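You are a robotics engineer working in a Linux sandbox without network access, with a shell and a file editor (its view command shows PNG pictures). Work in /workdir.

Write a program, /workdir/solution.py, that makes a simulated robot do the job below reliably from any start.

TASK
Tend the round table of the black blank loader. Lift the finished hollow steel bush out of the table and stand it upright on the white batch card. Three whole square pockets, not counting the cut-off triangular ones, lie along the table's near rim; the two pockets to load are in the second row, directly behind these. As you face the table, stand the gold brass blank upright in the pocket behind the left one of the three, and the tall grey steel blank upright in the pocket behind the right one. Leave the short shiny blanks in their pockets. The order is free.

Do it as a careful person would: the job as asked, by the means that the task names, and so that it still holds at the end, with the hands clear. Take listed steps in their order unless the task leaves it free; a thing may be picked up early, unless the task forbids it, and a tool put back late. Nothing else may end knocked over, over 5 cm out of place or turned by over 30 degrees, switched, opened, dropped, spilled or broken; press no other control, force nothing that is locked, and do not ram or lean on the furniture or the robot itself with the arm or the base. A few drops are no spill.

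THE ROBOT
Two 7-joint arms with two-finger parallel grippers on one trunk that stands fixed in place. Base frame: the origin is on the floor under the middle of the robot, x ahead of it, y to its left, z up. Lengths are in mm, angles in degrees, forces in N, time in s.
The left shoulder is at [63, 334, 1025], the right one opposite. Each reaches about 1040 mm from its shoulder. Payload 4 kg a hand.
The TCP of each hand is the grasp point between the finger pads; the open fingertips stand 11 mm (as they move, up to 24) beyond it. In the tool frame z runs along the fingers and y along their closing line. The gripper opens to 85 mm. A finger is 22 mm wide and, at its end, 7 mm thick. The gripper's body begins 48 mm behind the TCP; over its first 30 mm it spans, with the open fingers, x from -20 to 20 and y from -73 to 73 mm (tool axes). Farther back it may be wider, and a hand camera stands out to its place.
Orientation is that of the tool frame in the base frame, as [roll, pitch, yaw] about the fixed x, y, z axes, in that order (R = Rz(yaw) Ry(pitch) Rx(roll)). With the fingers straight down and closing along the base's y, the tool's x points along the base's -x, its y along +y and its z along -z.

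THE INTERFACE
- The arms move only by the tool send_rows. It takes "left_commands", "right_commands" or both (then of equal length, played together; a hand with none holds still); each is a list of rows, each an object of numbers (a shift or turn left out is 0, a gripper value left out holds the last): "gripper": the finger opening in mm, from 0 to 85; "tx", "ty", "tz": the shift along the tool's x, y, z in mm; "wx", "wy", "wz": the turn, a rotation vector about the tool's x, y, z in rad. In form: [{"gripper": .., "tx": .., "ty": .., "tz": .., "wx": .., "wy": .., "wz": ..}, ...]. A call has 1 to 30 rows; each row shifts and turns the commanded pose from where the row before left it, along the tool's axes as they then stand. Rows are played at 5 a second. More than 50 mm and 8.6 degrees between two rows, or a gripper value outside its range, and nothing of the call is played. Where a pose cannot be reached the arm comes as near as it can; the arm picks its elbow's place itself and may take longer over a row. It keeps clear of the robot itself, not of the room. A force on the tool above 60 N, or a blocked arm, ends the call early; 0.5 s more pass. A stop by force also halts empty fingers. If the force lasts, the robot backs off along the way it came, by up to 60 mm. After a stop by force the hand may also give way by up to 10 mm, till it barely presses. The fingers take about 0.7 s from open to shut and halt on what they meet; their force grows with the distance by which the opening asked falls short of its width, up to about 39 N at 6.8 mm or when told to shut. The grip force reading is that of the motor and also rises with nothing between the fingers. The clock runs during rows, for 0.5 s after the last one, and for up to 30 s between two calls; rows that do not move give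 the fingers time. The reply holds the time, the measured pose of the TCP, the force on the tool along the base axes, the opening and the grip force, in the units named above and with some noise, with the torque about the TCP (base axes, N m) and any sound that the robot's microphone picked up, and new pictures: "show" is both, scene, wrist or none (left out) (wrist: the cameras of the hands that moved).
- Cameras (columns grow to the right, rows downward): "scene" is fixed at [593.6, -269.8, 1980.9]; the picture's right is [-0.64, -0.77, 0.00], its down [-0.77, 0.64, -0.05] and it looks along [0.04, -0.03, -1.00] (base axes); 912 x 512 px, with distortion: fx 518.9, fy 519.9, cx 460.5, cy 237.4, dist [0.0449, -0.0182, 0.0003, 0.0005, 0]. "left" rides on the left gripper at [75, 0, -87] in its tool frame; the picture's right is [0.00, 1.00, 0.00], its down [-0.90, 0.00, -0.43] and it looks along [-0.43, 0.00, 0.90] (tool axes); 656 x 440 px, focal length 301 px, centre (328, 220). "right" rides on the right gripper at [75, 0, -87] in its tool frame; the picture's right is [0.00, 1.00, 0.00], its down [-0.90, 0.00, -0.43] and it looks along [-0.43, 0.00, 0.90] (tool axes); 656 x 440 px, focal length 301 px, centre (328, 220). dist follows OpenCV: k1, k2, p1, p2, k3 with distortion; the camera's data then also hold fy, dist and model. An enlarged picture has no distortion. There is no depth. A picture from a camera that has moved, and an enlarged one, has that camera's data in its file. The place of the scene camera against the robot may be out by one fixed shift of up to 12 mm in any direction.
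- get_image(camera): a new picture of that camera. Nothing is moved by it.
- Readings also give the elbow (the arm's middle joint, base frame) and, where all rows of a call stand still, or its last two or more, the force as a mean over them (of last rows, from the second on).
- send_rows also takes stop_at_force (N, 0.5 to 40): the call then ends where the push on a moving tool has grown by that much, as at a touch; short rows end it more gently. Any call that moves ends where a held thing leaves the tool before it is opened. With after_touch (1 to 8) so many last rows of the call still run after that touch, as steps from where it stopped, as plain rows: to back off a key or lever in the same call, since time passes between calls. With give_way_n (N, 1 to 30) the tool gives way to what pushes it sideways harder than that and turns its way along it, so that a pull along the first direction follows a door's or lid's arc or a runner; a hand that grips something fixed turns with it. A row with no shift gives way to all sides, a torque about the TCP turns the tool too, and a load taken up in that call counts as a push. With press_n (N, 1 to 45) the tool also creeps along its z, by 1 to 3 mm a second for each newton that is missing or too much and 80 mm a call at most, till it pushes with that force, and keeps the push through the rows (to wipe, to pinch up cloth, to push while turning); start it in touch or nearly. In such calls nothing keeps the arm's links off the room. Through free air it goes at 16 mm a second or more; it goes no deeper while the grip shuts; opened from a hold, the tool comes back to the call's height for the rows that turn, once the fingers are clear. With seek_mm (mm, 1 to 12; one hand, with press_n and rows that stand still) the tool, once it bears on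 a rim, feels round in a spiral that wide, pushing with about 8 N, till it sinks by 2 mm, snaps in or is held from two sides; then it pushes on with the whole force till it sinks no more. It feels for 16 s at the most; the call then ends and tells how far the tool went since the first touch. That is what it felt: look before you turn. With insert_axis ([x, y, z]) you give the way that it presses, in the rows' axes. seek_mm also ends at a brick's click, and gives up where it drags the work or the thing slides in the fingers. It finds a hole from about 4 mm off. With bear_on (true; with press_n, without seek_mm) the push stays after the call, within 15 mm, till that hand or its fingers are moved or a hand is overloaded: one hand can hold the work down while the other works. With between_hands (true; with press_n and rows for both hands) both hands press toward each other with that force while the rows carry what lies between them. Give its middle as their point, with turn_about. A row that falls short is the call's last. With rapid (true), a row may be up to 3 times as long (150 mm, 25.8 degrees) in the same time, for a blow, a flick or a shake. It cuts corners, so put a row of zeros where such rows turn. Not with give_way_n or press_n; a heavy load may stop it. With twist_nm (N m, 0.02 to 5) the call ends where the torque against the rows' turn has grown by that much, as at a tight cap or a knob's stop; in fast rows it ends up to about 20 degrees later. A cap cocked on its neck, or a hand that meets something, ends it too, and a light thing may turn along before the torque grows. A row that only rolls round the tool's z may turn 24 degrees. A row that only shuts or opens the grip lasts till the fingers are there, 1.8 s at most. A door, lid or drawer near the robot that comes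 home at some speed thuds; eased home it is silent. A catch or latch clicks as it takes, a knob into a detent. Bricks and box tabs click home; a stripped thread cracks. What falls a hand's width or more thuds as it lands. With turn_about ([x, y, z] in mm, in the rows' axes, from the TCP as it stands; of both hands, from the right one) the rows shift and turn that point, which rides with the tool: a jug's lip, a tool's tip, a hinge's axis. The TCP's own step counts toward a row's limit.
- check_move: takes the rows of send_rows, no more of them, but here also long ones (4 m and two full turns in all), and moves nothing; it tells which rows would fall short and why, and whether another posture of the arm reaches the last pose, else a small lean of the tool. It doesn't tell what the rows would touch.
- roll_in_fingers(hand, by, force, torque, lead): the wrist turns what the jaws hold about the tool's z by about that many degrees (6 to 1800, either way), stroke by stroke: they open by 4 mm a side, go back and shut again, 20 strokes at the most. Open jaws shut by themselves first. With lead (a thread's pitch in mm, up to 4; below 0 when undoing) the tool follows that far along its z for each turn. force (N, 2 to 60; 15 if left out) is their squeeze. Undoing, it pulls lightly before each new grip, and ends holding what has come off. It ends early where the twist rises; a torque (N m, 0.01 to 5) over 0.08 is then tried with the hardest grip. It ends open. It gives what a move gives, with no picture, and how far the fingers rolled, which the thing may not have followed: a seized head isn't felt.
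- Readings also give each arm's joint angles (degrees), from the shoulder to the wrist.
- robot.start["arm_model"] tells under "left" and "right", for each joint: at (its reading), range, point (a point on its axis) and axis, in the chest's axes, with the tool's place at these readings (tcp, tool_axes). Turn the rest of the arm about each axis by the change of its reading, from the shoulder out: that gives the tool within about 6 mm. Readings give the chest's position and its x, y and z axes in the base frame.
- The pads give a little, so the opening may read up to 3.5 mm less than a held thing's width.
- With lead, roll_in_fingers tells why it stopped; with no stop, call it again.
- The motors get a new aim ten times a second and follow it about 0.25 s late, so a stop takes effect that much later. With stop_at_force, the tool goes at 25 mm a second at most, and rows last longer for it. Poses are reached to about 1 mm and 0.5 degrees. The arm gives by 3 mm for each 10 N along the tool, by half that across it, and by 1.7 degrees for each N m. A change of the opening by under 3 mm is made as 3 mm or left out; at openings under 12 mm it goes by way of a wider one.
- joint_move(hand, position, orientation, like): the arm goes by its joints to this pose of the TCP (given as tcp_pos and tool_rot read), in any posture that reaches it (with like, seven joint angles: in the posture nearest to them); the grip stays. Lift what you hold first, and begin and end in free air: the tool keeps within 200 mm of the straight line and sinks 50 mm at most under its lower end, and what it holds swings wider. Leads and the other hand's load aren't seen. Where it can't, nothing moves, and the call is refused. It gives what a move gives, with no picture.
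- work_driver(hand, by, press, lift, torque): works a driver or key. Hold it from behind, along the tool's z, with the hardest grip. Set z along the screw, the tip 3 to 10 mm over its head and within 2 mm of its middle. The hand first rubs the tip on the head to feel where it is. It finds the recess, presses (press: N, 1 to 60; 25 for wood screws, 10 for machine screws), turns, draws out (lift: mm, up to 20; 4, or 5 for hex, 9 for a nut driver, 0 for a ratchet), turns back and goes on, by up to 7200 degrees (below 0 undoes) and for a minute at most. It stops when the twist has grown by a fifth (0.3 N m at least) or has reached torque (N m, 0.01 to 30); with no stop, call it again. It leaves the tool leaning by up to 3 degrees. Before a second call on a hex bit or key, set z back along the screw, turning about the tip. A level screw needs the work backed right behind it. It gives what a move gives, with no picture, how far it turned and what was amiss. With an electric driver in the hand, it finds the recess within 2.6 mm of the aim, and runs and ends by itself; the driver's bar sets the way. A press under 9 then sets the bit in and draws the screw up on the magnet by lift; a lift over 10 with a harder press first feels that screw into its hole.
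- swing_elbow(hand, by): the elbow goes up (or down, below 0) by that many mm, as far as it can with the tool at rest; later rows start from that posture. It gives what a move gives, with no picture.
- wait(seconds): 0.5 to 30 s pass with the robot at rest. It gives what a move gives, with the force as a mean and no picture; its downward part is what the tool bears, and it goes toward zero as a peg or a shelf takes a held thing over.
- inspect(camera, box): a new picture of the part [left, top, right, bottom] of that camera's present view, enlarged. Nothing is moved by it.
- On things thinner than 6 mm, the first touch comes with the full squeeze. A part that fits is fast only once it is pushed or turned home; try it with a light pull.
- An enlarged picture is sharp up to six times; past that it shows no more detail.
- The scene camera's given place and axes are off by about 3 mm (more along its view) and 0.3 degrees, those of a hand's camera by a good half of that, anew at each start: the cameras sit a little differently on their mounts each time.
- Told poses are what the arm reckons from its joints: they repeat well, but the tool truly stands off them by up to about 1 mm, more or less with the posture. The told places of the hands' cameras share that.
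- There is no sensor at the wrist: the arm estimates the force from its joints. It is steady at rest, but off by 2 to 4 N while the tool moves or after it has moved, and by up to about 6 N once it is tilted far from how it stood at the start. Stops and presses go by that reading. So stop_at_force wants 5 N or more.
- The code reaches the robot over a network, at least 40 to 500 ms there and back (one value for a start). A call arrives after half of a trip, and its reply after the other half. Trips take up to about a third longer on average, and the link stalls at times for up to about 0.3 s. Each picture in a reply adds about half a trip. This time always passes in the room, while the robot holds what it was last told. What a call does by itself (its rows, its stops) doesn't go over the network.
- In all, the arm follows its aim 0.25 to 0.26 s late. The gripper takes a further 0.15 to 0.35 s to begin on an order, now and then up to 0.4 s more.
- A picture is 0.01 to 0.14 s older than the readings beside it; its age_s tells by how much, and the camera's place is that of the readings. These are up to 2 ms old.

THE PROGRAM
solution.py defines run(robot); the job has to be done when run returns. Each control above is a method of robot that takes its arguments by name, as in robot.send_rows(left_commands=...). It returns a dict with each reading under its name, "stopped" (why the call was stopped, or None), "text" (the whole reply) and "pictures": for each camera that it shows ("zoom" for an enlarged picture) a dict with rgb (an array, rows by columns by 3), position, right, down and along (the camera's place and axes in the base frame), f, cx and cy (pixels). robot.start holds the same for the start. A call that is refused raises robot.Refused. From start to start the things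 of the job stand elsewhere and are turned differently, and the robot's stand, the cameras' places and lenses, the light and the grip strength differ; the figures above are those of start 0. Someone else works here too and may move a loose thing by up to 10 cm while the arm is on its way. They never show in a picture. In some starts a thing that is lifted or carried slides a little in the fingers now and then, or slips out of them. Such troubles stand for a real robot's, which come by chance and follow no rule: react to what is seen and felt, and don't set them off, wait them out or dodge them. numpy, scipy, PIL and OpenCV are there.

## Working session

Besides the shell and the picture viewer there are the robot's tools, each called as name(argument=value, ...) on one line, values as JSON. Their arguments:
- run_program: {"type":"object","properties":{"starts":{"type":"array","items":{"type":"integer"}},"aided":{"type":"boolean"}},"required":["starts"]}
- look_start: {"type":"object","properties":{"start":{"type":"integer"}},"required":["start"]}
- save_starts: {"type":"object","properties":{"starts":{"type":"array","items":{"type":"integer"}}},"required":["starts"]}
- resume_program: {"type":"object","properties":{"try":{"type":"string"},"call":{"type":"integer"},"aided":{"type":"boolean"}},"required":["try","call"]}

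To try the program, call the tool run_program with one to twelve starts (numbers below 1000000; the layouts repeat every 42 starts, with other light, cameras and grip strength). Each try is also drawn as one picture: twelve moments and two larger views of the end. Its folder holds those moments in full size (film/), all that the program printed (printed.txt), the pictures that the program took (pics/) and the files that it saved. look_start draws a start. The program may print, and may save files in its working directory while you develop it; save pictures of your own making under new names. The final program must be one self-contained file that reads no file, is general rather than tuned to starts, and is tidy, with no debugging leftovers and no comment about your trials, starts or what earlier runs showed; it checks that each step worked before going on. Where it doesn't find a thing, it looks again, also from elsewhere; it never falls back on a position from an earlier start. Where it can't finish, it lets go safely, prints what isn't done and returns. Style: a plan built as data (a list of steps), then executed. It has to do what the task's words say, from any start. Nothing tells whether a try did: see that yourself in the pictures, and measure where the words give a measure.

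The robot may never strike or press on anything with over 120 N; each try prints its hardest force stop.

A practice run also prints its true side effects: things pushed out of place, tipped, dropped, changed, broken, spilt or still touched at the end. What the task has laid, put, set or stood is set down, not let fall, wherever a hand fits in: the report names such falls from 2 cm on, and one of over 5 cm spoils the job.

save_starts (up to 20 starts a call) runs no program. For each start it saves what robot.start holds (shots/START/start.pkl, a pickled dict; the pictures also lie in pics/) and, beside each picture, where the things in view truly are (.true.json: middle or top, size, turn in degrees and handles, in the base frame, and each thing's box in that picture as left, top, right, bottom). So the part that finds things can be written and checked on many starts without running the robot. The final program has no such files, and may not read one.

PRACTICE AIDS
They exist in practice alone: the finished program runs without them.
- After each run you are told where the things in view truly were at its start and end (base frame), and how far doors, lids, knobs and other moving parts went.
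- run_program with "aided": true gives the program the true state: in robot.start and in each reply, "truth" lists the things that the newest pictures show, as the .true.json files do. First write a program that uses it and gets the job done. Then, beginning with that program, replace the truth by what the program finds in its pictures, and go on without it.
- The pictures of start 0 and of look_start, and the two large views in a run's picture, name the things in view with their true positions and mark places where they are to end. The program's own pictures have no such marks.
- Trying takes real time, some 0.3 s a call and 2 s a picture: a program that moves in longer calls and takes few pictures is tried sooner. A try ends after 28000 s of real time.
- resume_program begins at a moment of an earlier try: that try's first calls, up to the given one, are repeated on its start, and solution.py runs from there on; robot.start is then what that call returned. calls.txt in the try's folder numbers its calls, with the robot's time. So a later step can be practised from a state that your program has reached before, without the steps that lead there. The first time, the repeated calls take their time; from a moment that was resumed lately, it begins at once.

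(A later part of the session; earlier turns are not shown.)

```bash
cd /workdir && cat src/4_job.py; cat src/9_dev.py
```

```text
# ---------------------------------------------------------------- the robot

class Trouble(Exception):
    """An attempt went wrong; looking again and trying anew may help."""


class Hopeless(Trouble):
    """Another attempt at the same step would end the same way."""


# Poses in free air with their joint angles, for each arm with its wrist bent down or up.
POSTURES = {
    ("left", "down"): (tool_pose((400, 480, 1200), 0, 45), (35, -22, 0, 110, 30, 50, 0)),
    ("left", "up"): (tool_pose((600, 400, 1020), 10, 60), (0, 14, 0, 130, 0, -28, 0)),
    ("right", "down"): (tool_pose((420, -360, 1200), 0, 50), (-10, -26, 0, 117, 0, 39, 0)),
    ("right", "up"): (tool_pose((600, -350, 1020), 0, 60), (0, 14, 0, 130, 0, -28, 0)),
}


class Arm:
    """One arm with its camera. Its poses are in the frame that from_base leads to."""

    def __init__(self, robot, side):
        self.robot, self.side = robot, side
        self.from_base = np.eye(4)
        self.wrist = None
        self.note(robot.start)

    def note(self, reply):
        self.measured = frame(reply[f"{self.side}_tcp_pos"], turn("xyz", reply[f"{self.side}_tool_rot"]))
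        self.aim = self.measured
        self.gap, self.elbow = reply[f"{self.side}_finger_gap"], reply[f"{self.side}_elbow"]
        self.joints = reply[f"{self.side}_joint angles"]

    @property
    def pose(self):
        return self.from_base @ self.measured

    @property
    def shoulder(self):
        return apply(self.from_base, SHOULDERS[self.side])

    def is_at(self, pose, distance=4.0):
        return apart(self.pose, pose, distance, 3.0) < 1

    def has_flipped(self):
        """Whether the shoulder or the wrist has gone through its straight position, toward its joints' limits."""
        return abs(self.joints[2]) > 100 or (self.joints[5] > 0) != (self.wrist == "down")

    def send(self, rows, **options):
        reply = self.robot.send_rows(**{f"{self.side}_commands": rows}, **options)
        self.note(reply)
        return reply["stopped"]

    def move(self, corners, pace, touch=None):
        """Go straight from corner to corner at pace mm a row; tell why it stopped, if it did."""
        poses = [self.aim]
        for corner in corners:
            poses += between(poses[-1], inverse(self.from_base) @ corner, pace, 7.0)
        size = 30 if touch else 10
        for first in range(0, len(poses) - 1, size):
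            batch = poses[first:first + size + 1]
            steps = [inverse(a) @ b for a, b in zip(batch, batch[1:])]
            rows = [dict(zip(("tx", "ty", "tz", "wx", "wy", "wz"),
                             np.r_[step[:3, 3], Rotation.from_matrix(step[:3, :3]).as_rotvec()].tolist()))
                    for step in steps]
            stopped = self.send(rows, **({"stop_at_force": touch} if touch else {}))
            if stopped:
                return stopped
            if not self.is_at(self.from_base @ batch[-1], 6.0):
                return "the arm fell short"
            # Rows go on from the commanded pose, which the measured one only scatters round.
            self.aim = blend(batch[-1], self.measured, 0.35)
            if not touch:
                self.raise_elbow()
        return None

    def withdraw(self, grasp):
        inside = (inverse(grasp) @ self.pose)[2, 3] + RUN_IN
        self.move([backed_off(self.pose, max(inside, 0.0)), stand_off(grasp)], 12)

    def raise_elbow(self):
        """The elbow drifts aside as the tool moves, while the planning counts on its being high."""
        wrists, forearm, _ = forearms(self.measured[None], np.array(SHOULDERS[self.side]))
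        sunk = (wrists - FOREARM * forearm)[0, 2] - self.elbow[2]
        if sunk > 30:
            with suppress(self.robot.Refused):
                self.note(self.robot.swing_elbow(hand=self.side, by=float(sunk - 5)))

    def grip(self, gap):
        if gap == 0 or abs(gap - self.gap) > 3:
            aim = self.aim
            self.send([{"gripper": float(gap)}])
            self.aim = aim

    def take_posture(self, wrist):
        pose, joints = POSTURES[self.side, wrist]
        angles = Rotation.from_matrix(pose[:3, :3]).as_euler("xyz", degrees=True)
        self.note(self.robot.joint_move(hand=self.side, position=pose[:3, 3].tolist(),
                                        orientation=angles.tolist(), like=list(joints)))
        self.wrist = wrist

    def picture(self):
        return self.robot.get_image(camera=self.side)["pictures"][self.side]

    def view(self, picture=None, hidden=()):
        """What the camera sees past the hand."""
        boxes = [apply(self.pose, lattice(*spans)) for *spans, _ in hand_boxes(self.gap)[:7]]
        return View(picture or self.picture(), self.from_base, boxes + list(hidden))


# ---------------------------------------------------------------- the job

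# A step puts a part in a place; one that only makes way for another step is void once that is done.
Step = namedtuple("Step", "part place makes_way_for", defaults=[None])
POCKETS = {"left pocket": PITCH, "right pocket": -PITCH}

# The bush has to make room for the brass blank, and on the card it would stand in that blank's way.
PLAN = [
    Step(STEEL, "right pocket"),
    Step(BUSH, "ledge", makes_way_for=Step(BRASS, "left pocket")),
    Step(BRASS, "left pocket"),
    Step(BUSH, "card"),
]

# Places to look from: hand, position, heading and lean.
LOOKOUTS = [
    ("right", (-200, 0, 160), 0, 42),
    ("left", (-270, 620, 170), -10, 42),
    ("right", (-300, 250, 130), 25, 48),
    ("right", (-230, -280, 160), 0, 40),
    ("left", (-190, 740, 120), 0, 45),
    ("left", (-300, 480, 90), -35, 48),
    ("right", (-290, 0, 70), 30, 45),
]
SEEN = 0.58             # least score of a part that counts as found
SEEN_CLOSE = 0.4        # the same from close by, where small errors of the camera weigh more
SEEN_HELD = 0.5
SEEN_CARD, SEEN_CARD_AGAIN = 0.75, 0.5
SEEN_LOADER = 0.4
ATTEMPTS = 12           # for each step
ROUNDS = 3              # through the plan

# A part in a hand: its pose in the tool frame, and how far off the hand's camera sees that pose.
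Hold = namedtuple("Hold", "arm part held camera_error")


class Job:
    def __init__(self, robot):
        self.robot = robot
        self.arms = {side: Arm(robot, side) for side in ("right", "left")}
        self.parts = {}                         # where each part was last seen
        self.missing = {STEEL, BRASS, BUSH}     # parts that have to be looked for
        self.card = None
        self.holding = None
        self.working = "right"                  # the arm that has the turn

    # ----- looking

    def find_loader(self):
        for arm in reversed(self.arms.values()):
            home = POSTURES[arm.side, "down"][0]
            arm.move([frame(home[:3, 3] - (40, 0, 0), arm.pose[:3, :3])], 40)
            arm.grip(85)
            arm.take_posture("down")
        arm = self.arms["right"]
        for shift in ((0, 0, 0), (0, -150, 40), (0, 120, 40), (60, 0, 0)):
            if any(shift):
                arm.move([frame(shift) @ POSTURES["right", "down"][0]], 40)
            score, place = find_loader(arm.view())
            if score > SEEN_LOADER:
                break
        else:
            raise Hopeless("the round table was not found")
        self.use_loader_frame(place)
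        self.travel(arm, tool_pose(*LOOKOUTS[0][1:]))
        score, place = find_loader(View(arm.picture(), np.eye(4)), place)
        if score > SEEN_LOADER * 0.6:
            self.use_loader_frame(place)

    def use_loader_frame(self, place):
        for arm in self.arms.values():
            arm.from_base = inverse(frame((place[0], place[1], POCKET_HEIGHT), turn("z", place[2])))

    def views(self):
        """Look from one place after another for as long as the card or a part is missing."""
        for side, *lookout in LOOKOUTS:
            if self.card is not None and not self.missing:
                return
            arm = self.take_turn(side, "down")
            self.travel(arm, tool_pose(*lookout))
            arm.grip(85)
            view = arm.view()
            self.note_card(view)
            yield view

    def survey(self):
        """Search for the card and the missing parts."""
        earlier = []
        for view in self.views():
            ahead = view.position + view.axes[:, 2] * (view.position[2] + 50) / -view.axes[2, 2]
            for part in sorted(self.missing):
                if self.note_part(part, find_part(view, part, UPRIGHT, ahead, 330)) or part not in self.parts:
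                    continue
                # The grid is full of outlines like a lying part's, so that takes a second view to confirm it.
                for score, pose in find_part(view, part, FALLEN, ahead, 330) if earlier else ():
                    if score >= SEEN and part in self.missing:
                        self.note_part(part, [match for other in earlier
                                              for match in find_part(other, part, FALLEN, middle_of(part, pose), 5)
                                              if abs(match[1][:3, 2] @ pose[:3, 2]) > 0.98])
            earlier.append(view)

    def review(self):
        """See that each part is still where it was left; one that is not counts as missing."""
        self.missing.update(self.parts)
        for view in self.views():
            for part in sorted(self.missing & set(self.parts)):
                self.note_part(part, find_part(view, part, UPRIGHT, middle_of(part, self.parts[part]), 15))

    def note_part(self, part, matches, least=SEEN):
        """Take the best of the matches that are not some other part; tell whether it is good enough."""
        taken = [middle_of(*other) for other in self.others(part).items() if other[0] not in self.missing]
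        score, pose = best_of(match for match in matches
                              if all(np.linalg.norm(middle_of(part, match[1]) - other) > 27 for other in taken))
        if score >= least:
            self.parts[part] = pose
            self.missing.discard(part)
        return score >= least

    def note_card(self, view):
        """Near its last place the card counts even when the hand hides some of it."""
        score, pose = find_card(view)
        if score >= SEEN_CARD or (score >= SEEN_CARD_AGAIN and self.card is not None
                                  and np.linalg.norm((pose - self.card)[:3, 3]) < 115):
            self.card = pose

    def look_again(self, view, part, least=SEEN):
        """Update where a part is, and with it any other that shows up away from its last place."""
        for other, pose in self.others(part).items():
            if not has_fallen(pose) and not over_table(pose):
                self.note_part(other, find_part(view, other, UPRIGHT[:1], pose[:3, 3], 115), SEEN + 0.1)
        near = middle_of(part, self.parts[part])
        in_place = find_part(view, part, FALLEN if has_fallen(self.parts[part]) else UPRIGHT, near, 15)
        if not (self.note_part(part, in_place) or self.note_part(part, find_part(view, part, UPRIGHT, near, 130))
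                or self.note_part(part, in_place, least)):
            self.missing.add(part)
            raise Trouble(f"the {part.name} is not where it was")

    def others(self, part):
        return {other: pose for other, pose in self.parts.items() if other != part}

    # ----- moving with an empty hand

    def travel(self, arm, pose):
        for _ in range(3):
            if arm.is_at(pose) or not arm.move(free_way(arm.pose, pose, arm.gap, arm.shoulder, self.parts), 30):
                return
        arm.wrist = None
        raise Trouble(f"the {arm.side} arm did not get where it was sent")

    def park(self, arm):
        home = arm.from_base @ POSTURES[arm.side, "down"][0]
        if arm.wrist == "down" and arm.is_at(home):
            return
        for axes in (home[:3, :3], None, home[:3, :3], None):
            goal = frame(home[:3, 3], arm.pose[:3, :3] if axes is None else axes)
            arm.move(free_way(arm.pose, goal, arm.gap, arm.shoulder, self.parts), 30)
            if np.linalg.norm((arm.pose - home)[:3, 3]) < 120:
                arm.take_posture("down")
                return
        raise Trouble(f"the {arm.side} arm did not get home")

    def take_turn(self, side, wrist):
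        """Only one arm works at a time; the other waits at home. The wrist changes its bend in free air."""
        for arm in sorted(self.arms.values(), key=lambda arm: arm.side == side):
            if arm.side != side or arm.wrist != wrist:
                self.park(arm)
        if self.arms[side].wrist != wrist:
            self.arms[side].take_posture(wrist)
        self.working = side
        return self.arms[side]

    def reach_out(self, reach, pose):
        """Bring a hand to a pose; if the arm flips on the way, once more from home."""
        for _ in range(2):
            arm = self.take_turn(reach.side, reach.wrist)
            self.travel(arm, pose)
            if not arm.has_flipped():
                break
            arm.wrist = None
        return arm

    # ----- where parts go

    def free_spots(self, part, near):
        """Places on the lane that are clear of the card and of other parts, the nearest first."""
        spots = [np.array([LANE, y, LEDGE_TOP]) for y in np.arange(-300.0, LEDGE_LEFT - 70, 25)]
        spots = [spot for spot in spots if off_card(self.card, spot) > part.flange + 12
                 and abs(spot[1] - POSTS[0][1]) > 70
                 and all(np.linalg.norm(spot - middle_of(*other)) > 95 for other in self.others(part).items())]
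        return [frame(spot) for spot in sorted(spots, key=lambda spot: abs(spot[1] - near))]

    def goals(self, step):
        if step.place in POCKETS:
            return [table_pose(0, POCKETS[step.place], 0)]
        if step.place == "card":
            return [frame(self.card[:3, 3] - (shift, 0, 0)) for shift in (0, 10)]
        return self.free_spots(step.part, -25)[:3]

    def holds(self, step):
        if step.makes_way_for and self.holds(step.makes_way_for):
            return True
        pose = self.parts.get(step.part)
        if pose is None or step.part in self.missing or has_fallen(pose):
            return False
        if step.place in POCKETS:
            return in_pocket(pose) and off_pocket(POCKETS[step.place], pose[:3, 3]) < 0
        if step.place == "card":
            return self.card is not None and off_card(self.card, pose[:3, 3]) < -step.part.flange
        return not over_table(pose) and pose[1, 3] < 30

    def is_blocked(self, step):
        """Whether another part is in the step's pocket, or may be: the bush starts in the table."""
        return step.place in POCKETS and (BUSH not in self.parts or any(
            off_pocket(POCKETS[step.place], middle_of(*other)) < 10 for other in self.others(step.part).items()))

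    def can_stand(self, part, pose):
        """Whether a held part can go straight down onto the ledge."""
        column = np.linspace((*pose[:2, 3], LEDGE_TOP + 30), middle_of(part, pose) + (0, 0, 15), 5)
        return (not has_fallen(pose) and pose[0, 3] > LEDGE_FRONT + part.flange
                and room_at(column, self.others(part)).min() > part.flange)

    def choose(self, step):
        """The transfer for a step; failing that, one that brings the part to a better place."""
        part, start = step.part, self.parts[step.part]
        goals = [] if has_fallen(start) else self.goals(step)
        goals += self.free_spots(part, start[1, 3] - (0 if has_fallen(start) else 100))[:12:2]
        for goal in goals:
            transfers = [plan_transfer(part, start, goal, arm.shoulder, arm.side, self.others(part), self.card)
                         for arm in self.arms.values()]
            if any(transfers):
                return min(filter(None, transfers), key=lambda plan: plan.cost + 3 * (plan.reach.side != self.working))
        self.missing.add(part)
        raise Trouble(f"no hand has a clear way with the {part.name}")

    # ----- handling

    def approach(self, step):
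        """Bring open fingers round the part. It is looked at all the way, since it may be moved."""
        part = step.part
        for _ in range(6):
            transfer = self.choose(step)
            planned = middle_of(part, self.parts[part])
            grasp = transfer.stages[0].poses[0] @ inverse(transfer.held)
            arm = self.reach_out(transfer.reach, stand_off(grasp))
            arm.grip(opening(part))
            for back, pace, touch in ((RUN_IN, 13, None), (0, 5, 12), (None, None, None)):
                try:
                    self.look_again(arm.view(), part, SEEN if back == RUN_IN else SEEN_CLOSE)
                    shift = middle_of(part, self.parts[part]) - planned
                    if np.linalg.norm(shift) > 7:
                        break
                    if back is None:
                        return arm, transfer
                    stopped = arm.move([frame(shift) @ backed_off(grasp, back)], pace, touch)
                    if stopped:
                        raise Trouble(f"on the way to the {part.name}: {stopped}")
                except Trouble:
                    arm.withdraw(grasp)
                    raise
            arm.withdraw(grasp)
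        raise Trouble(f"the {part.name} does not stay in place")

    def close_on(self, arm, part, transfer):
        arm.grip(0)
        score, seen = find_held(View(arm.picture(), inverse(arm.measured)), part, transfer.held, can_swing=False)
        if abs(arm.gap - 2 * part.radius) > 4 or score < SEEN_HELD:
            self.release(arm, part)
            raise Trouble(f"the fingers did not close on the {part.name}")
        # The part still rests and the fingers centre it, so it can be off one way only; the rest is the camera's error.
        free = (0, 0, 1) if has_fallen(self.parts[part]) else (1, 0, 0)
        held = transfer.held @ frame((inverse(transfer.held) @ seen)[:3, 3] * free)
        self.holding = Hold(arm, part, held, seen @ inverse(held))

    def check_hold(self, picture):
        """Update how the part sits in the fingers; tell whether it has shifted."""
        arm, part, held, camera_error = self.holding
        if arm.gap < 2 * part.radius - 6:
            self.lose()
        score, seen = find_held(View(picture, inverse(arm.measured)), part, camera_error @ held)
        now = inverse(camera_error) @ seen
        if score < SEEN_HELD or apart(held, now, 3.0, 3.0) < 1:
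            return False
        self.holding = self.holding._replace(held=now)
        return True

    def lose(self):
        arm, part = self.holding[:2]
        self.holding = None
        self.missing.add(part)
        arm.grip(opening(part))
        arm.move([frame((0, 0, 70)) @ arm.pose], 15)
        raise Trouble(f"the {part.name} slipped out of the fingers")

    def carry(self, step, transfer):
        """Follow the stages and tell where to set the part down: at once, for a new grip, if it slides over the ledge.

        The way is planned anew when the part shifts elsewhere, the hand is stopped or the card is moved.
        """
        arm, part, first_held, _ = self.holding
        _, *stages, last = transfer.stages
        stops = 0
        for _ in range(120):
            goal = last.poses[0]
            if not stages:
                return goal
            stage = stages.pop(0)
            stopped = arm.move([pose @ inverse(self.holding.held) for pose in stage.poses], stage.pace, stage.touch)
            picture = arm.picture()
            goals = [goal] if self.check_hold(picture) or stopped else []
            here = arm.pose @ self.holding.held
            if apart(first_held, self.holding.held, 7, 8) > 1 and self.can_stand(part, here):
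                return righted(here, LEDGE_TOP)
            stops += bool(stopped)
            if stops > 6:
                break
            if step.place == "card" and off_card(self.card, goal[:3, 3]) < 0 and off_card(self.card, here[:3, 3]) < 110:
                box = lattice(*[(-part.flange, part.flange)] * 2, (0, part.height))
                self.note_card(arm.view(picture, [apply(here, box)]))
                if off_card(self.card, goal[:3, 3]) > -part.flange - 5:
                    goals = self.goals(step)
            if goals:
                _, *stages, last = self.replan(goals + self.free_spots(part, here[1, 3])[:4], transfer.reach).stages
        arm.wrist = None
        raise Trouble(f"the {part.name} did not get to its place")

    def replan(self, goals, reach):
        arm, part, held, _ = self.holding
        here, others = arm.pose @ held, self.others(part)
        start = standing(here[:3, 3], here[:3, 2])
        for goal in goals:
            goal = standing(goal[:3, 3], goal[:3, 2])
            stages = way(part, start, goal, others, self.card)
            transfer = choose_spins(part, held, start, stages, goal, reach, others, arm.pose)
            if transfer:
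                return transfer
        raise Trouble(f"there is no clear way on with the {part.name}")

    def set_down(self, goal):
        """Lower the part until it bears on its place."""
        arm, part = self.holding[:2]
        depth = 7.0
        for _ in range(8):
            touched = arm.move([goal @ frame((0, 0, -depth)) @ inverse(self.holding.held)], 3, 7)
            self.check_hold(arm.picture())
            offset = inverse(goal) @ arm.pose @ self.holding.held
            if angle_between(offset[:3, 2], UP) > 5 or np.linalg.norm(offset[:2, 3]) > 6:
                arm.move([goal @ frame((0, 0, max(offset[2, 3], 0) + 6)) @ inverse(self.holding.held)], 3)
            elif touched and offset[2, 3] < 6:
                return
            elif not touched:
                depth += 3
        raise Trouble(f"the {part.name} did not come to rest")

    def release(self, arm, part):
        arm.grip(opening(part))
        self.holding = None
        arm.withdraw(arm.pose)

    def let_go(self):
        """Put down whatever is held, as gently as may be."""
        if self.holding is None:
            return
        arm, part, held, _ = self.holding
        for _ in range(2):
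            arm.move([frame((0, 0, LEDGE_TOP - arm.pose[2, 3])) @ arm.pose], 4, 8)
        self.parts[part] = arm.pose @ held
        self.missing.add(part)
        self.release(arm, part)

    # ----- the steps

    def attempt(self, step):
        if step.part in self.missing or self.card is None:
            self.survey()
        if step.part in self.missing or self.card is None:
            raise Hopeless(f"the {step.part.name if self.card is not None else 'card'} was not found")
        if self.holds(step):
            return
        if self.is_blocked(step):
            raise Hopeless("the pocket was not seen to be free")
        arm, transfer = self.approach(step)
        self.close_on(arm, step.part, transfer)
        goal = self.carry(step, transfer)
        self.set_down(goal)
        self.parts[step.part] = goal
        self.release(arm, step.part)
        view = arm.view()
        self.note_card(view)
        self.look_again(view, step.part)

    def do(self, step):
        for _ in range(ATTEMPTS):
            if self.holds(step):
                return
            try:
                self.attempt(step)
            except (Trouble, self.robot.Refused) as trouble:
                print(f"{step.part.name} to the {step.place}: {trouble}")
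                self.let_go()
                if isinstance(trouble, Hopeless):
                    return

    def execute(self, plan):
        self.find_loader()
        for _ in range(ROUNDS):
            for step in plan:
                self.do(step)
            self.review()
            if all(self.holds(step) for step in plan):
                return

    def stand_clear(self):
        with suppress(Trouble, self.robot.Refused):
            self.let_go()
        for arm in self.arms.values():
            with suppress(Trouble, self.robot.Refused):
                self.park(arm)


def run(robot):
    job = Job(robot)
    try:
        job.execute(PLAN)
    except (Trouble, robot.Refused) as trouble:
        print(f"Giving up: {trouble}")
    job.stand_clear()
    for step in PLAN:
        if not step.makes_way_for and not job.holds(step):
            print(f"Not done: {step.part.name} to the {step.place}")


# ======== development logger
import pickle as _pk, time as _tm, traceback as _tb
_f=open('log.txt','w'); _S={'t':0,'truth':{},'n':0,'O':None,'job':None}
np.set_printoptions(suppress=True,precision=1,linewidth=200)
def _log(*a): _f.write('%6.1f '%_S['t']+' '.join(str(x) for x in a)+'\n'); _f.flush()
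_print=print
def print(*a):
    _log('PRINT',*a)
    if 'Not done' in a[0] or 'Giving' in a[0]: _print(a[0][:70])
_N={'steel blank':'steel blank','brass blank':'brass blank','bush':'turned bush'}
class _Rob:
    def __init__(s,r):
        s.r=r; s.start=r.start; s.Refused=r.Refused; s.k=0; s.upd(r.start)
    def upd(s,rep):
        _S['t']=rep.get('time',_S['t'])
        for x in rep.get('truth') or []:
            o=_S['truth'].get(x['name']); j=_S['job']
            if x['name']=='first loading pocket': _S['O']=np.array(x['top'])-[0,92,0]
            if o and 'centre' in x and 'short' not in x['name'] and np.linalg.norm(np.subtract(o['centre'],x['centre']))>3.5 and not(j and j.holding and _N[j.holding[1].name]==x['name']):
                _log('MOVED',x['name'],o['centre']-_S['O'],x['centre']-_S['O'],x['tilt'],x['yaw'])
            _S['truth'][x['name']]=x
    def __getattr__(s,n):
        def f(**k):
            s.k+=1; rep=getattr(s.r,n)(**k); s.upd(rep); j=_S['job']
            for c in (rep.get('pictures') or {}).values():
                a=j.arms.get(k.get('camera'))
                d=dict(c); d['rgb']=cv2.imencode('.png',c['rgb'])[1]; d['truth']=dict(_S['truth']); d['O']=_S['O']
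                if a: d.update(tool=a.measured,gap=a.gap,side=a.side,from_base=a.from_base,hold=j.holding and (j.holding[1].name,j.holding[2],j.holding[3]))
                _pk.dump(d,open('q%03d.pkl'%_S['n'],'wb')); _S['n']+=1
            if n in('send_rows','joint_move','swing_elbow'):
                h=k.get('hand') or ('left' if 'left_commands' in k else 'right'); a=j.arms[h]
                T=frame(rep[h+'_tcp_pos'],turn('xyz',rep[h+'_tool_rot'])); P=a.from_base@T; z=P[:3,2]; ex=''
                if j.holding and _N[j.holding[1].name] in _S['truth']:
                    x=_S['truth'][_N[j.holding[1].name]]; H=T@j.holding[2]
                    ex='HELDERR %s tilt %d/%.0f'%(apply(inverse(H),x['centre'])-[0,0,j.holding[1].height/2],x['tilt'],angle_between(H[:3,2],UP))
                _log('#%d'%s.k,h[0],n[:4],len(k.get(h+'_commands',[])),P[:3,3],'az %.0f ln %.0f'%(np.degrees(np.arctan2(z[1],z[0])),angle_between(z,-UP)),'g',rep[h+'_finger_gap'],'F',np.array(rep[h+'_wrist_force']),'q',np.round(rep[h+'_joint angles']).astype(int),'el',np.round(np.subtract(rep[h+'_elbow'],SHOULDERS[h])).astype(int),ex,('STOP '+rep['stopped'][30:70]) if rep['stopped'] else '',rep.get('heard',''))
            return rep
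        return f
def _wrap(name,fmt):
    g=globals()[name]
    def w(*a,**k):
        t=_tm.process_time(); r=g(*a,**k); _log('   ',name,'pic',_S['n']-1,fmt(r,*a),'(%.1fs)'%(_tm.process_time()-t)); return r
    globals()[name]=w
def _err(name,p):
    x=_S['truth'].get(name)
    return '' if x is None else 'err %s'%(apply(inverse(_S['job'].arms['right'].from_base),p)-x['centre'])
def _fp(r,v,p,rests,near,reach):
    r=best_of(r)
    return '%s%s r%d %.2f '%(p.name,' LY' if rests[0].lying else '',reach,r[0])+('' if r[1] is None else '%s ax %s %s'%(middle_of(p,r[1]),r[1][:3,2],_err(_N[p.name],middle_of(p,r[1]))))
_wrap('find_part',_fp)
_wrap('find_card',lambda r,*a:'%.2f '%r[0]+('' if r[1] is None else '%s %s'%(r[1][:2,3],_err('batch card',r[1][:3,3]))))
_wrap('find_loader',lambda r,*a:'%.2f %s %s'%(r[0],r[1],_S['O']))
_wrap('find_held',lambda r,v,p,h,*a:'%.2f d %s ang %.1f'%(r[0],apply(inverse(h),middle_of(p,r[1]))-[0,0,p.height/2],angle_between(h[:3,2],r[1][:3,2])))
_wrap('plan_transfer',lambda r,p,s,g,sh,side,*a:'%s %s->%s '%(side,s[:3,3],g[:3,3])+('None' if r is None else 'cost %.1f lean %.0f tcp %s'%(r.cost,angle_between(r.held[:3,2],-UP),inverse(r.held)[:3,3])))
_mv=Arm.move
def _m(s,*a,**k):
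    r=_mv(s,*a,**k)
    if r=='the arm fell short': _log('FORCED fell short')
    return r
Arm.move=_m
_hf=Arm.has_flipped
def _h(s):
    r=_hf(s)
    if r: _log('FORCED flipped',s.joints)
    return r
Arm.has_flipped=_h
_ch=Job.choose
def _c(s,st):
    r=_ch(s,st); _log('CHOSE',st.part.name,r.reach.side,r.reach.wrist,r.stages[0].poses[0][:3,3],r.stages[-1].poses[0][:3,3],'%.1f'%r.cost); return r
Job.choose=_c
_init=Job.__init__
def _i(s,r): _S['job']=s; _init(s,r)
Job.__init__=_i
_run=run
def run(robot):
    try: _run(_Rob(robot))
    except Exception: _log('CRASH',_tb.format_exc()); raise
    if _S['O'] is not None:
        for n in ('steel blank','brass blank'): _log('END',n,on_table(_S['truth'][n]['centre']-_S['O']),_S['truth'][n]['tilt'])
        _log('END bush',np.subtract(_S['truth']['turned bush']['centre'],_S['truth']['batch card']['centre']),_S['truth']['turned bush']['tilt'])
```

```bash
cd /workdir && ls runs | tail -15; ls runs/010_start0 | head -20; cat lg.py; cat sq.py; cat ed.py; grep -n "PRINT\|MOVED\|CHOSE\|END" runs/010_start0/log.txt | cut -c1-220
```

```text
009_start24
009_start4
009_start6
010_start0
010_start11
010_start12
010_start13
010_start17
010_start2
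010_start24
010_start28
010_start5
010_start7
010_start8
010_start9
calls.txt
film
film.png
log.txt
pics
printed.txt
q000.pkl
q001.pkl
q002.pkl
q003.pkl
q004.pkl
q005.pkl
q006.pkl
q007.pkl
q008.pkl
q009.pkl
q010.pkl
q011.pkl
q012.pkl
q013.pkl
import sys,re,numpy as np
def nums(s): return np.array([float(x) for x in s.split()])
for d in sys.argv[1:]:
    L=open(d+'/log.txt').read().split('\n'); print('==',d); prev=''; Q=[]; sw=0; minp=[]; 
    for k,l in enumerate(L):
        t=l[:7]
        m=re.search(r'#(\d+) (\w) (\w+) (\d+) (\[.*?\]) (az \S+ ln \S+) g (\S+) F (\[.*?\]) q \[(.*?)\]',l)
        if m:
            prev=l; pm=m; Q.append(nums(m.group(9))) if int(m.group(1))>4 else 0; sw+=m.group(3)=='swin'
            z=nums(m.group(5)[1:-1]); F=nums(m.group(8)[1:-1])
            if ('STOP' in l and 'force on the tool changed' not in l) or np.linalg.norm(F)>14: print(t,'#'+m.group(1),m.group(5),m.group(6),'F',m.group(8),l[l.find('STOP'):][:40] if 'STOP' in l else '')
        elif 'find_held' in l and 'HELDERR' in prev:
            h=re.search(r'pic (\d+) (\S+) d \[(.*)\] ang (\S+)',l)
            if np.linalg.norm(nums(h.group(3)))>5 or float(h.group(4))>3 or float(h.group(2))<.55: print(t,'held',h.group(0),'#'+pm.group(1),'at',pm.group(5),prev[prev.find('HELDERR')+8:].strip()[:36])
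        elif 'plan_tr' in l:
            pass
        elif re.search('CHOSE|PRINT|MOVED|CRASH|FORCED',l) or not re.match(r' *\d',l) and l: print(re.sub(r'(?<=\S) +',' ',l[:150]))
    Q=np.array(Q); print('   swings',sw,'qmin',Q.min(0),'qmax',Q.max(0)); print('  ',' '.join(re.sub(r' +',' ',l[11:]) for l in L if ' END ' in l))
from u import *
import sys,glob
def Q(d,i):
    c=pickle.load(open(f'{d}/q{int(i):03d}.pkl','rb')); c['rgb']=cv2.imdecode(c['rgb'],1); return c
if __name__=='__main__':
    ims=[]
    for d,idx in zip(sys.argv[1::2],sys.argv[2::2]):
        for i in idx.split(','):
            im=np.ascontiguousarray(gam(Q('runs/'+d,i)['rgb'],.75))
            if im.shape[1]!=656: im=np.ascontiguousarray(cv2.resize(im,(656,int(656*im.shape[0]/im.shape[1])))[:440])
            cv2.putText(im,d+' '+i,(5,20),0,.6,(255,255,0),2); ims.append(im)
    save('v/a.png',grid(ims,3 if len(ims)>4 else 2))
def sub(f,old,new,count=1):
    p='src/'+f; s=open(p).read()
    assert s.count(old)>=1,(f,old)
    assert count!=1 or s.count(old)==1,('multi',f,old)
    open(p,'w').write(s.replace(old,new))
def span(f,a,b,new):
    p='src/'+f; s=open(p).read(); i=s.index(a); j=s.index(b,i) if b else len(s)
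    open(p,'w').write(s[:i]+new+s[j:])
H,V,P,J,D='1_head.py','2_vision.py','3_plan.py','4_job.py','9_dev.py'
23:  39.9 CHOSE steel blank right up [-182.5  513.6  -96. ] [  0. -92.   0.] 12.3
67:  93.0 PRINT steel blank to the right pocket: the steel blank slipped out of the fingers
77: 111.7 CHOSE steel blank right up [-203.7  -45.   -96. ] [  0. -92.   0.] 9.1
81: 123.0 MOVED steel blank [-204.  -44.  -66.] [-206.  -13.  -66.] 0 24.0
83: 124.4 MOVED steel blank [-206.  -13.  -66.] [-208.   30.  -66.] 0 24.0
91: 126.3 CHOSE steel blank right up [-207.8   30.1  -96. ] [  0. -92.   0.] 11.7
130: 168.4 CHOSE bush right up [-14.   93.5  -3.8] [-203.  -25.  -96.] 14.2
164: 205.5 PRINT bush to the ledge: the bush slipped out of the fingers
323: 368.5 CHOSE bush right down [-146.6   41.1   -2.3] [-203.   50.  -96.] 14.7
358: 432.1 PRINT bush to the ledge: no hand has a clear way with the bush
509: 596.2 CHOSE bush right down [-147.    40.6   -2.4] [-203.   50.  -96.] 14.7
545: 657.7 PRINT bush to the ledge: no hand has a clear way with the bush
612: 739.9 PRINT bush to the ledge: no hand has a clear way with the bush
760: 899.2 PRINT bush to the ledge: the bush was not found
763: 899.2 CHOSE brass blank right up [-184.3  591.5  -96. ] [ 0. 92.  0.] 8.4
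797: 971.3 MOVED turned bush [-242.  176.  -78.] [-245.  171.  -78.] 96 89.0
970:1143.4 CHOSE bush right down [-146.3   40.8   -2.2] [-203.   50.  -96.] 14.7
990:1203.8 PRINT bush to the card: the bush is not where it was
1132:1351.8 CHOSE bush right down [-147.3   40.5   -2.5] [-203.   50.  -96.] 14.8
1164:1410.2 PRINT bush to the card: no hand has a clear way with the bush
1226:1484.7 PRINT bush to the card: no hand has a clear way with the bush
1351:1635.9 CHOSE bush right down [-148.3   39.3   -2.7] [-203.   50.  -96.] 15.2
1372:1694.6 PRINT bush to the card: the bush is not where it was
1524:1829.5 CHOSE bush right down [-147.1   40.5   -2.4] [-203.   50.  -96.] 14.8
1544:1892.0 PRINT bush to the card: the bush is not where it was
1702:2035.3 PRINT bush to the card: the bush was not found
1907:2245.0 PRINT bush to the card: the bush was not found
2094:2464.6 PRINT bush to the card: the bush was not found
2133:2552.1 PRINT Not done: bush to the card
2134:2552.1 END steel blank [ -0.2 -91.   30.1] 15
2135:2552.1 END brass blank [ 0.4 89.  40.3] 15
2136:2552.1 END bush [ -57. -230.   17.] 96
```

```bash
cd /workdir && grep -n "PRINT\|MOVED\|CHOSE\|END" runs/010_start2/log.txt | cut -c1-220
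```

```text
21:  36.5 CHOSE steel blank right up [-182.6  503.8  -96. ] [  0. -92.   0.] 12.1
71:  92.6 CHOSE steel blank right up [-209.5   19.8  -96. ] [  0. -92.   0.] 11.3
116: 141.2 CHOSE bush right up [-12.4  95.   -3.3] [-203.  -25.  -96.] 14.5
161: 187.6 CHOSE brass blank right up [-188.4  626.2  -96. ] [ 0. 92.  0.] 8.6
209: 238.0 PRINT brass blank to the left pocket: there is no clear way on with the brass blank
257: 305.9 PRINT brass blank to the left pocket: the brass blank was not found
260: 305.9 CHOSE bush left up [-202.1  -24.   -96. ] [-186.5  413.9  -94. ] 8.6
294: 356.0 CHOSE bush left up [-195.7  145.3  -96. ] [-186.5  413.9  -94. ] 5.0
323: 377.3 CHOSE bush left up [-196.1  221.4  -96. ] [-186.5  413.9  -94. ] 4.5
402: 471.2 CHOSE bush left up [-185.8  410.5  -96. ] [-203.  -25.  -96.] 8.7
495: 605.3 PRINT brass blank to the left pocket: the brass blank was not found
498: 605.3 CHOSE bush right up [-203.2  -27.   -96. ] [-186.5  414.2  -94. ] 11.6
532: 650.7 CHOSE bush right up [-213.3  231.8  -96. ] [-186.5  411.6  -94. ] 7.0
615: 748.6 CHOSE bush left up [-188.6  407.7  -96. ] [-203.  -25.  -96.] 8.6
644: 789.6 CHOSE bush left up [-187.8  404.4  -96. ] [-203.  -25.  -96.] 8.6
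728: 899.1 PRINT brass blank to the left pocket: the brass blank was not found
731: 899.1 CHOSE bush right up [-202.9  -26.4  -96. ] [-187.6  415.4  -94. ] 11.6
822:1022.9 PRINT Not done: brass blank to the left pocket
823:1022.9 END steel blank [ -2.2 -90.   30.6] 15
824:1022.9 END brass blank [-20.6  79.   42.8] 31
825:1022.9 END bush [-1.  4. 21.] 0
```

```bash
cd /workdir && sed -n 128,200p runs/010_start0/log.txt | cut -c1-260
```

```text
 168.4     plan_transfer pic 36 right [-14.   93.5  -3.8]->[-203.  -25.  -96.] cost 14.2 lean 56 tcp [-6.   0.  43.5] (0.3s)
 168.4     plan_transfer pic 36 left [-14.   93.5  -3.8]->[-203.  -25.  -96.] cost 12.4 lean 63 tcp [-6.   0.  41.7] (0.2s)
 168.4 CHOSE bush right up [-14.   93.5  -3.8] [-203.  -25.  -96.] 14.2
 172.1 #101 r send 10 [-88.1  44.7  98.6] az 25 ln 69 g 60.0 F [-0.2 -0.9 -0.5] q [-45  35 -39 119  47 -32   1] el [ 165 -171  346]   
 172.9 #102 r send 1 [-89.1  54.9  98.7] az 30 ln 69 g 60.0 F [-0.4  0.2 -2. ] q [-52  40 -49 116  58 -25  -1] el [ 159 -211  325]   
 174.6 #103 r swin 0 [-89.2  54.7  98.7] az 30 ln 69 g 60.0 F [-0.9 -0.2 -2.5] q [-37  33 -26 116  65 -38 -15] el [ 175 -138  355]   
 175.8 #104 r send 1 [-89.2  54.7  98.9] az 30 ln 69 g 52.1 F [-1.  -0.1 -2.5] q [-37  33 -26 116  65 -38 -15] el [ 175 -138  355]   
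 175.8     find_part pic 37 brass blank r115 0.00  (0.0s)
 175.8     find_part pic 37 bush r15 0.84 [-17.2  96.7  16.1] ax [-0.3 -0.   1. ] err [2.8 1.3 0.1] (0.1s)
 177.8 #106 r send 5 [-61.9  73.1  52.8] az 31 ln 69 g 52.1 F [ 0.  -0.7 -1.5] q [-32  40 -24 114  57 -39  -6] el [ 227 -144  322]   
 177.8     find_part pic 38 brass blank r115 0.00  (0.0s)
 177.8     find_part pic 38 bush r15 0.82 [-17.5  97.1  16. ] ax [-0.3 -0.   1. ] err [2.5 1.7 0. ] (0.1s)
 180.5 #108 r send 9 [-27.9  94.2  37. ] az 31 ln 69 g 52.1 F [-1.2 -1.5 -3.6] q [-27  44 -23 109  54 -37  -4] el [ 258 -134  303]   
 180.5     find_part pic 39 brass blank r115 0.00  (0.0s)
 180.5     find_part pic 39 bush r15 0.84 [-17.5  97.2  16. ] ax [-0.3 -0.   1. ] err [2.5 1.8 0. ] (0.1s)
 182.6 #110 r send 1 [-28.2  94.   37.2] az 31 ln 69 g 31.2 F [-1.3 -1.5 -3.5] q [-27  44 -23 109  53 -37  -4] el [ 258 -134  303]   
 182.6     find_held pic 40 0.94 d [ 0.1 -0.4 -0.2] ang 0.0 (0.2s)
 185.0 #112 r send 7 [-16.8  88.1  43.8] az 31 ln 69 g 31.2 F [-1.1 -3.1 -3.3] q [-28  44 -24 106  56 -35  -7] el [ 256 -139  302] HELDERR [-3.5 -0.2  1.4] tilt 15/15  
 185.0     find_held pic 41 0.98 d [0.2 0.  0.1] ang 0.0 (0.4s)
 187.3 #114 r send 5 [-23.2  88.2  66.1] az 30 ln 69 g 31.2 F [ 0.9 -0.8 -3.9] q [-29  42 -25 107  57 -34 -10] el [ 240 -135  317] HELDERR [-3.4 -0.4  1. ] tilt 15/15  
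 187.3     find_held pic 42 0.96 d [-0.2 -0.   0.1] ang 0.8 (0.4s)
 189.4 #116 r send 4 [-45.2  88.1  60.5] az 30 ln 69 g 31.2 F [ 0.3 -0.4 -3.9] q [-29  40 -24 112  55 -37  -6] el [ 233 -134  322] HELDERR [-3.2 -0.4  1.6] tilt 15/15  
 189.4     find_held pic 43 0.98 d [ 0.2 -0.1  0.1] ang 0.0 (0.4s)
 191.6 #118 r send 5 [-80.  102.7  50.5] az 31 ln 69 g 31.2 F [ 0.5 -3.  -3.7] q [-28  39 -23 118  49 -41   0] el [ 229 -125  329] HELDERR [-3.2 -0.   1.7] tilt 15/15  
 191.6     find_held pic 44 0.99 d [0. 0. 0.] ang 0.2 (0.4s)
 193.6 #120 r send 4 [-98.4 121.5  46.1] az 31 ln 69 g 31.2 F [ 0.2 -1.9 -4.4] q [-25  38 -22 123  44 -44   4] el [ 230 -112  333] HELDERR [-2.9  0.   1. ] tilt 15/15  
 193.6     find_held pic 45 0.99 d [-0.3  0.1 -0. ] ang 0.8 (0.4s)
 196.3 #122 r send 7 [-139.5  134.1   36.2] az 35 ln 68 g 31.2 F [ 1.1 -0.9  0.6] q [-27  38 -22 128  48 -47   8] el [ 225 -117  335] HELDERR [-0.8 -0.  -8.9] tilt 15/15  
 196.3     find_held pic 46 0.91 d [  2.8  -0.  -10.6] ang 0.0 (0.5s)
 198.1 #124 r send 2 [-141.4  133.7   44.6] az 35 ln 68 g 31.2 F [ 0.3 -0.4 -4.5] q [-28  36 -23 128  49 -46   5] el [ 214 -115  342] HELDERR [-3.7 -0.7  2.4] tilt 14/15  
 198.1     find_held pic 47 0.93 d [-0.1 -0.2  0.1] ang 0.0 (0.4s)
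 200.3 #126 r send 4 [-143.9  132.4   48.3] az 40 ln 56 g 31.2 F [ 1.1 -1.6 -3.3] q [-41  35 -44 118  75 -18 -29] el [ 174 -160  346] HELDERR [-3.9 -0.3  1.9] tilt 1/0  
 200.3     find_held pic 48 0.95 d [-0.1 -0.1  0.2] ang 0.0 (0.5s)
 202.3 #128 r send 8 [-193.8  131.8   48. ] az 43 ln 56 g 0.0 F [ 0.7 -2.1 -1.7] q [-46  32 -45 126  77 -22 -27] el [ 145 -158  360] HELDERR [-10.9  51.6 -84.8] tilt 132/0 STOP  the held thing left the tool; the comma 
 203.9 #130 r send 1 [-193.8  131.8   48. ] az 43 ln 56 g 52.3 F [ 0.6 -2.  -1.6] q [-46  32 -45 125  77 -22 -27] el [ 145 -159  360]   
 205.5 #131 r send 5 [-194.1  131.7  117.5] az 43 ln 56 g 52.3 F [-1.9 -1.  -2. ] q [-50  21 -48 120 103 -27 -61] el [  89 -116  394]   
 205.5 PRINT bush to the ledge: the bush slipped out of the fingers
 208.0 #132 r send 9 [-340.1    0.9  284.2] az -0 ln 50 g 52.3 F [ 0.5  1.6 -0.6] q [ -72  -32  -22  116  126  -65 -120] el [-75 218 354]   
 216.4 #133 r join 0 [-339.4    0.2  283.9] az -0 ln 50 g 52.3 F [-1.  -1.6 -1.2] q [  0 -27   6 117  -4  40   8] el [-191   -3  374]   
 218.4 #134 r send 7 [-200.3    0.   159.4] az -0 ln 42 g 52.3 F [-0.5 -2.  -0.4] q [  4   1  10 115 -11  22  15] el [ 12  -2 420]   
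 219.9 #135 r send 1 [-199.8    0.3  159.5] az -0 ln 42 g 85.2 F [-0.1 -2.  -0.9] q [  4   1  10 115 -11  22  15] el [ 12  -2 420]   
 219.9     find_card pic 50 0.39 [-189.1  391. ] err [-0.  -6.3  1. ] (0.2s)
 219.9     find_part pic 50 bush r330 0.34 [-96.1 -91.1  -5. ] ax [-0.3 -0.   1. ] err [ 147.8 -267.5   73. ] (1.4s)
 223.7 #137 r send 7 [-339.4   -0.   283.9] az 0 ln 50 g 85.2 F [ 1.6 -0.1 -1.9] q [  1 -27   7 117  -3  40   8] el [-191   -6  375]   
 224.5 #138 r join 0 [-338.8    0.1  283.9] az 0 ln 50 g 85.2 F [ 1.5 -1.2 -1.5] q [  1 -27   7 117  -3  40   8] el [-190   -6  375]   
 227.0 #139 l send 9 [-270.   620.3  170. ] az -10 ln 42 g 85.2 F [-0.8  0.7 -1.4] q [  9  -8   1 122  -2  25   3] el [-59  12 416]   
 227.0     find_card pic 51 0.99 [-187.6  396.2] err [ 1.5 -1.1  1. ] (0.3s)
 227.0     find_part pic 51 bush r330 0.40 [ 37.6 695.4 -76. ] ax [0. 0. 1.] err [281.9 519.    2. ] (1.3s)
 227.0     find_part pic 51 bush LY r330 0.67 [-138.2  300.   -78.2] ax [0.9 0.4 0. ] err [105.9 123.6  -0.2] (18.1s)
 227.0     find_part pic 51 bush LY r5 0.28 [-146.5  321.5  -78.2] ax [ 1. -0.  0.] err [ 97.6 145.1  -0.2] (0.1s)
 227.0     find_part pic 51 bush LY r5 0.15 [-139.9  313.6  -78.2] ax [-0.6 -0.8  0. ] err [104.2 137.2  -0.2] (0.1s)
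 227.0     find_part pic 51 bush LY r5 0.22 [-137.7  297.2  -78.2] ax [0.5 0.9 0. ] err [106.4 120.9  -0.2] (0.1s)
 227.0     find_part pic 51 bush LY r5 0.21 [-133.9  290.7  -78.2] ax [-0.3 -1.   0. ] err [110.1 114.4  -0.2] (0.1s)
 227.0     find_part pic 51 bush LY r5 0.59 [-121.1  329.9  -78.2] ax [-1.   0.2 -0. ] err [123.  153.5  -0.2] (0.1s)
 249.8 #141 l send 9 [-359.2  840.3  284.6] az -1 ln 45 g 85.2 F [-0.2 -0.8 -0.9] q [  9 -25  35 109  -8  51  31] el [-171   32  383]   
 250.6 #142 l join 0 [-358.9  840.4  284.3] az -0 ln 45 g 85.2 F [-0.5 -0.4 -1. ] q [ 10 -25  35 109  -7  51  30] el [-172   35  382]   
 253.9 #143 r send 10 [-299.   250.   129.8] az 25 ln 48 g 85.2 F [ 0.2 -2.1 -2.7] q [-28  -3 -57 129  19   5 -23] el [-28   9 420]   
 253.9     find_card pic 52 0.99 [-186.9  396.2] err [ 2.2 -1.1  1. ] (0.3s)
 253.9     find_part pic 52 bush r330 0.33 [-164.5  557.8  -76. ] ax [0. 0. 1.] err [ 79.7 381.4   2. ] (1.2s)
 253.9     find_part pic 52 bush LY r330 0.72 [-31.5 266.3  28.6] ax [-0. -1.  0.] err [212.6  89.9 106.6] (21.2s)
 253.9     find_part pic 52 bush LY r5 0.57 [-123.   317.2  -78.2] ax [-1.   0.2 -0. ] err [121.1 140.8  -0.2] (0.1s)
 253.9     find_part pic 52 bush LY r5 0.67 [-137.9  299.8  -78.2] ax [0.9 0.4 0. ] err [106.1 123.4  -0.2] (0.1s)
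 253.9     find_part pic 52 bush LY r5 0.19 [-136.7  359.2  -78.2] ax [0.8 0.6 0. ] err [107.4 182.8  -0.2] (0.1s)
 253.9     find_part pic 52 bush LY r5 0.61 [-128.8  330.1  -78.2] ax [-0.9 -0.4  0. ] err [115.3 153.8  -0.2] (0.1s)
 253.9     find_part pic 52 bush LY r5 0.60 [-120.5  332.3  -78.2] ax [-1.   0.2 -0. ] err [123.6 155.9  -0.2] (0.1s)
 253.9     find_part pic 52 bush LY r5 0.62 [-122.6  315.3  -78.2] ax [-0.9 -0.4  0. ] err [121.5 138.9  -0.2] (0.1s)
 253.9     find_part pic 52 bush LY r5 0.64 [-103.4  310.8  -78.2] ax [ 0.9 -0.4  0. ] err [140.7 134.4  -0.2] (0.1s)
 253.9     find_part pic 52 bush LY r5 0.63 [-106.7  325.7  -78.2] ax [-0.9 -0.4  0. ] err [137.4 149.3  -0.2] (0.1s)
 253.9     find_part pic 52 bush LY r5 0.64 [-101.2  315.5  -78.2] ax [ 0.9 -0.4  0. ] err [142.9 139.1  -0.2] (0.1s)
 253.9     find_part pic 52 bush LY r5 0.62 [-98.7 310.2 -78.2] ax [-0.9 -0.4  0. ] err [145.4 133.8  -0.2] (0.1s)
 253.9     find_part pic 52 bush LY r5 0.26 [-29.5 256.   29.1] ax [-1.  -0.  -0.3] err [214.5  79.5 107.1] (0.1s)
 253.9     find_part pic 52 bush LY r5 0.10 [-36.3 270.   27.3] ax [0.9 0.5 0.2] err [207.8  93.6 105.3] (0.1s)
 253.9     find_part pic 52 bush LY r5 0.18 [-18.3 260.4  32.1] ax [0.6 0.8 0.2] err [225.8  83.9 110.1] (0.1s)
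```

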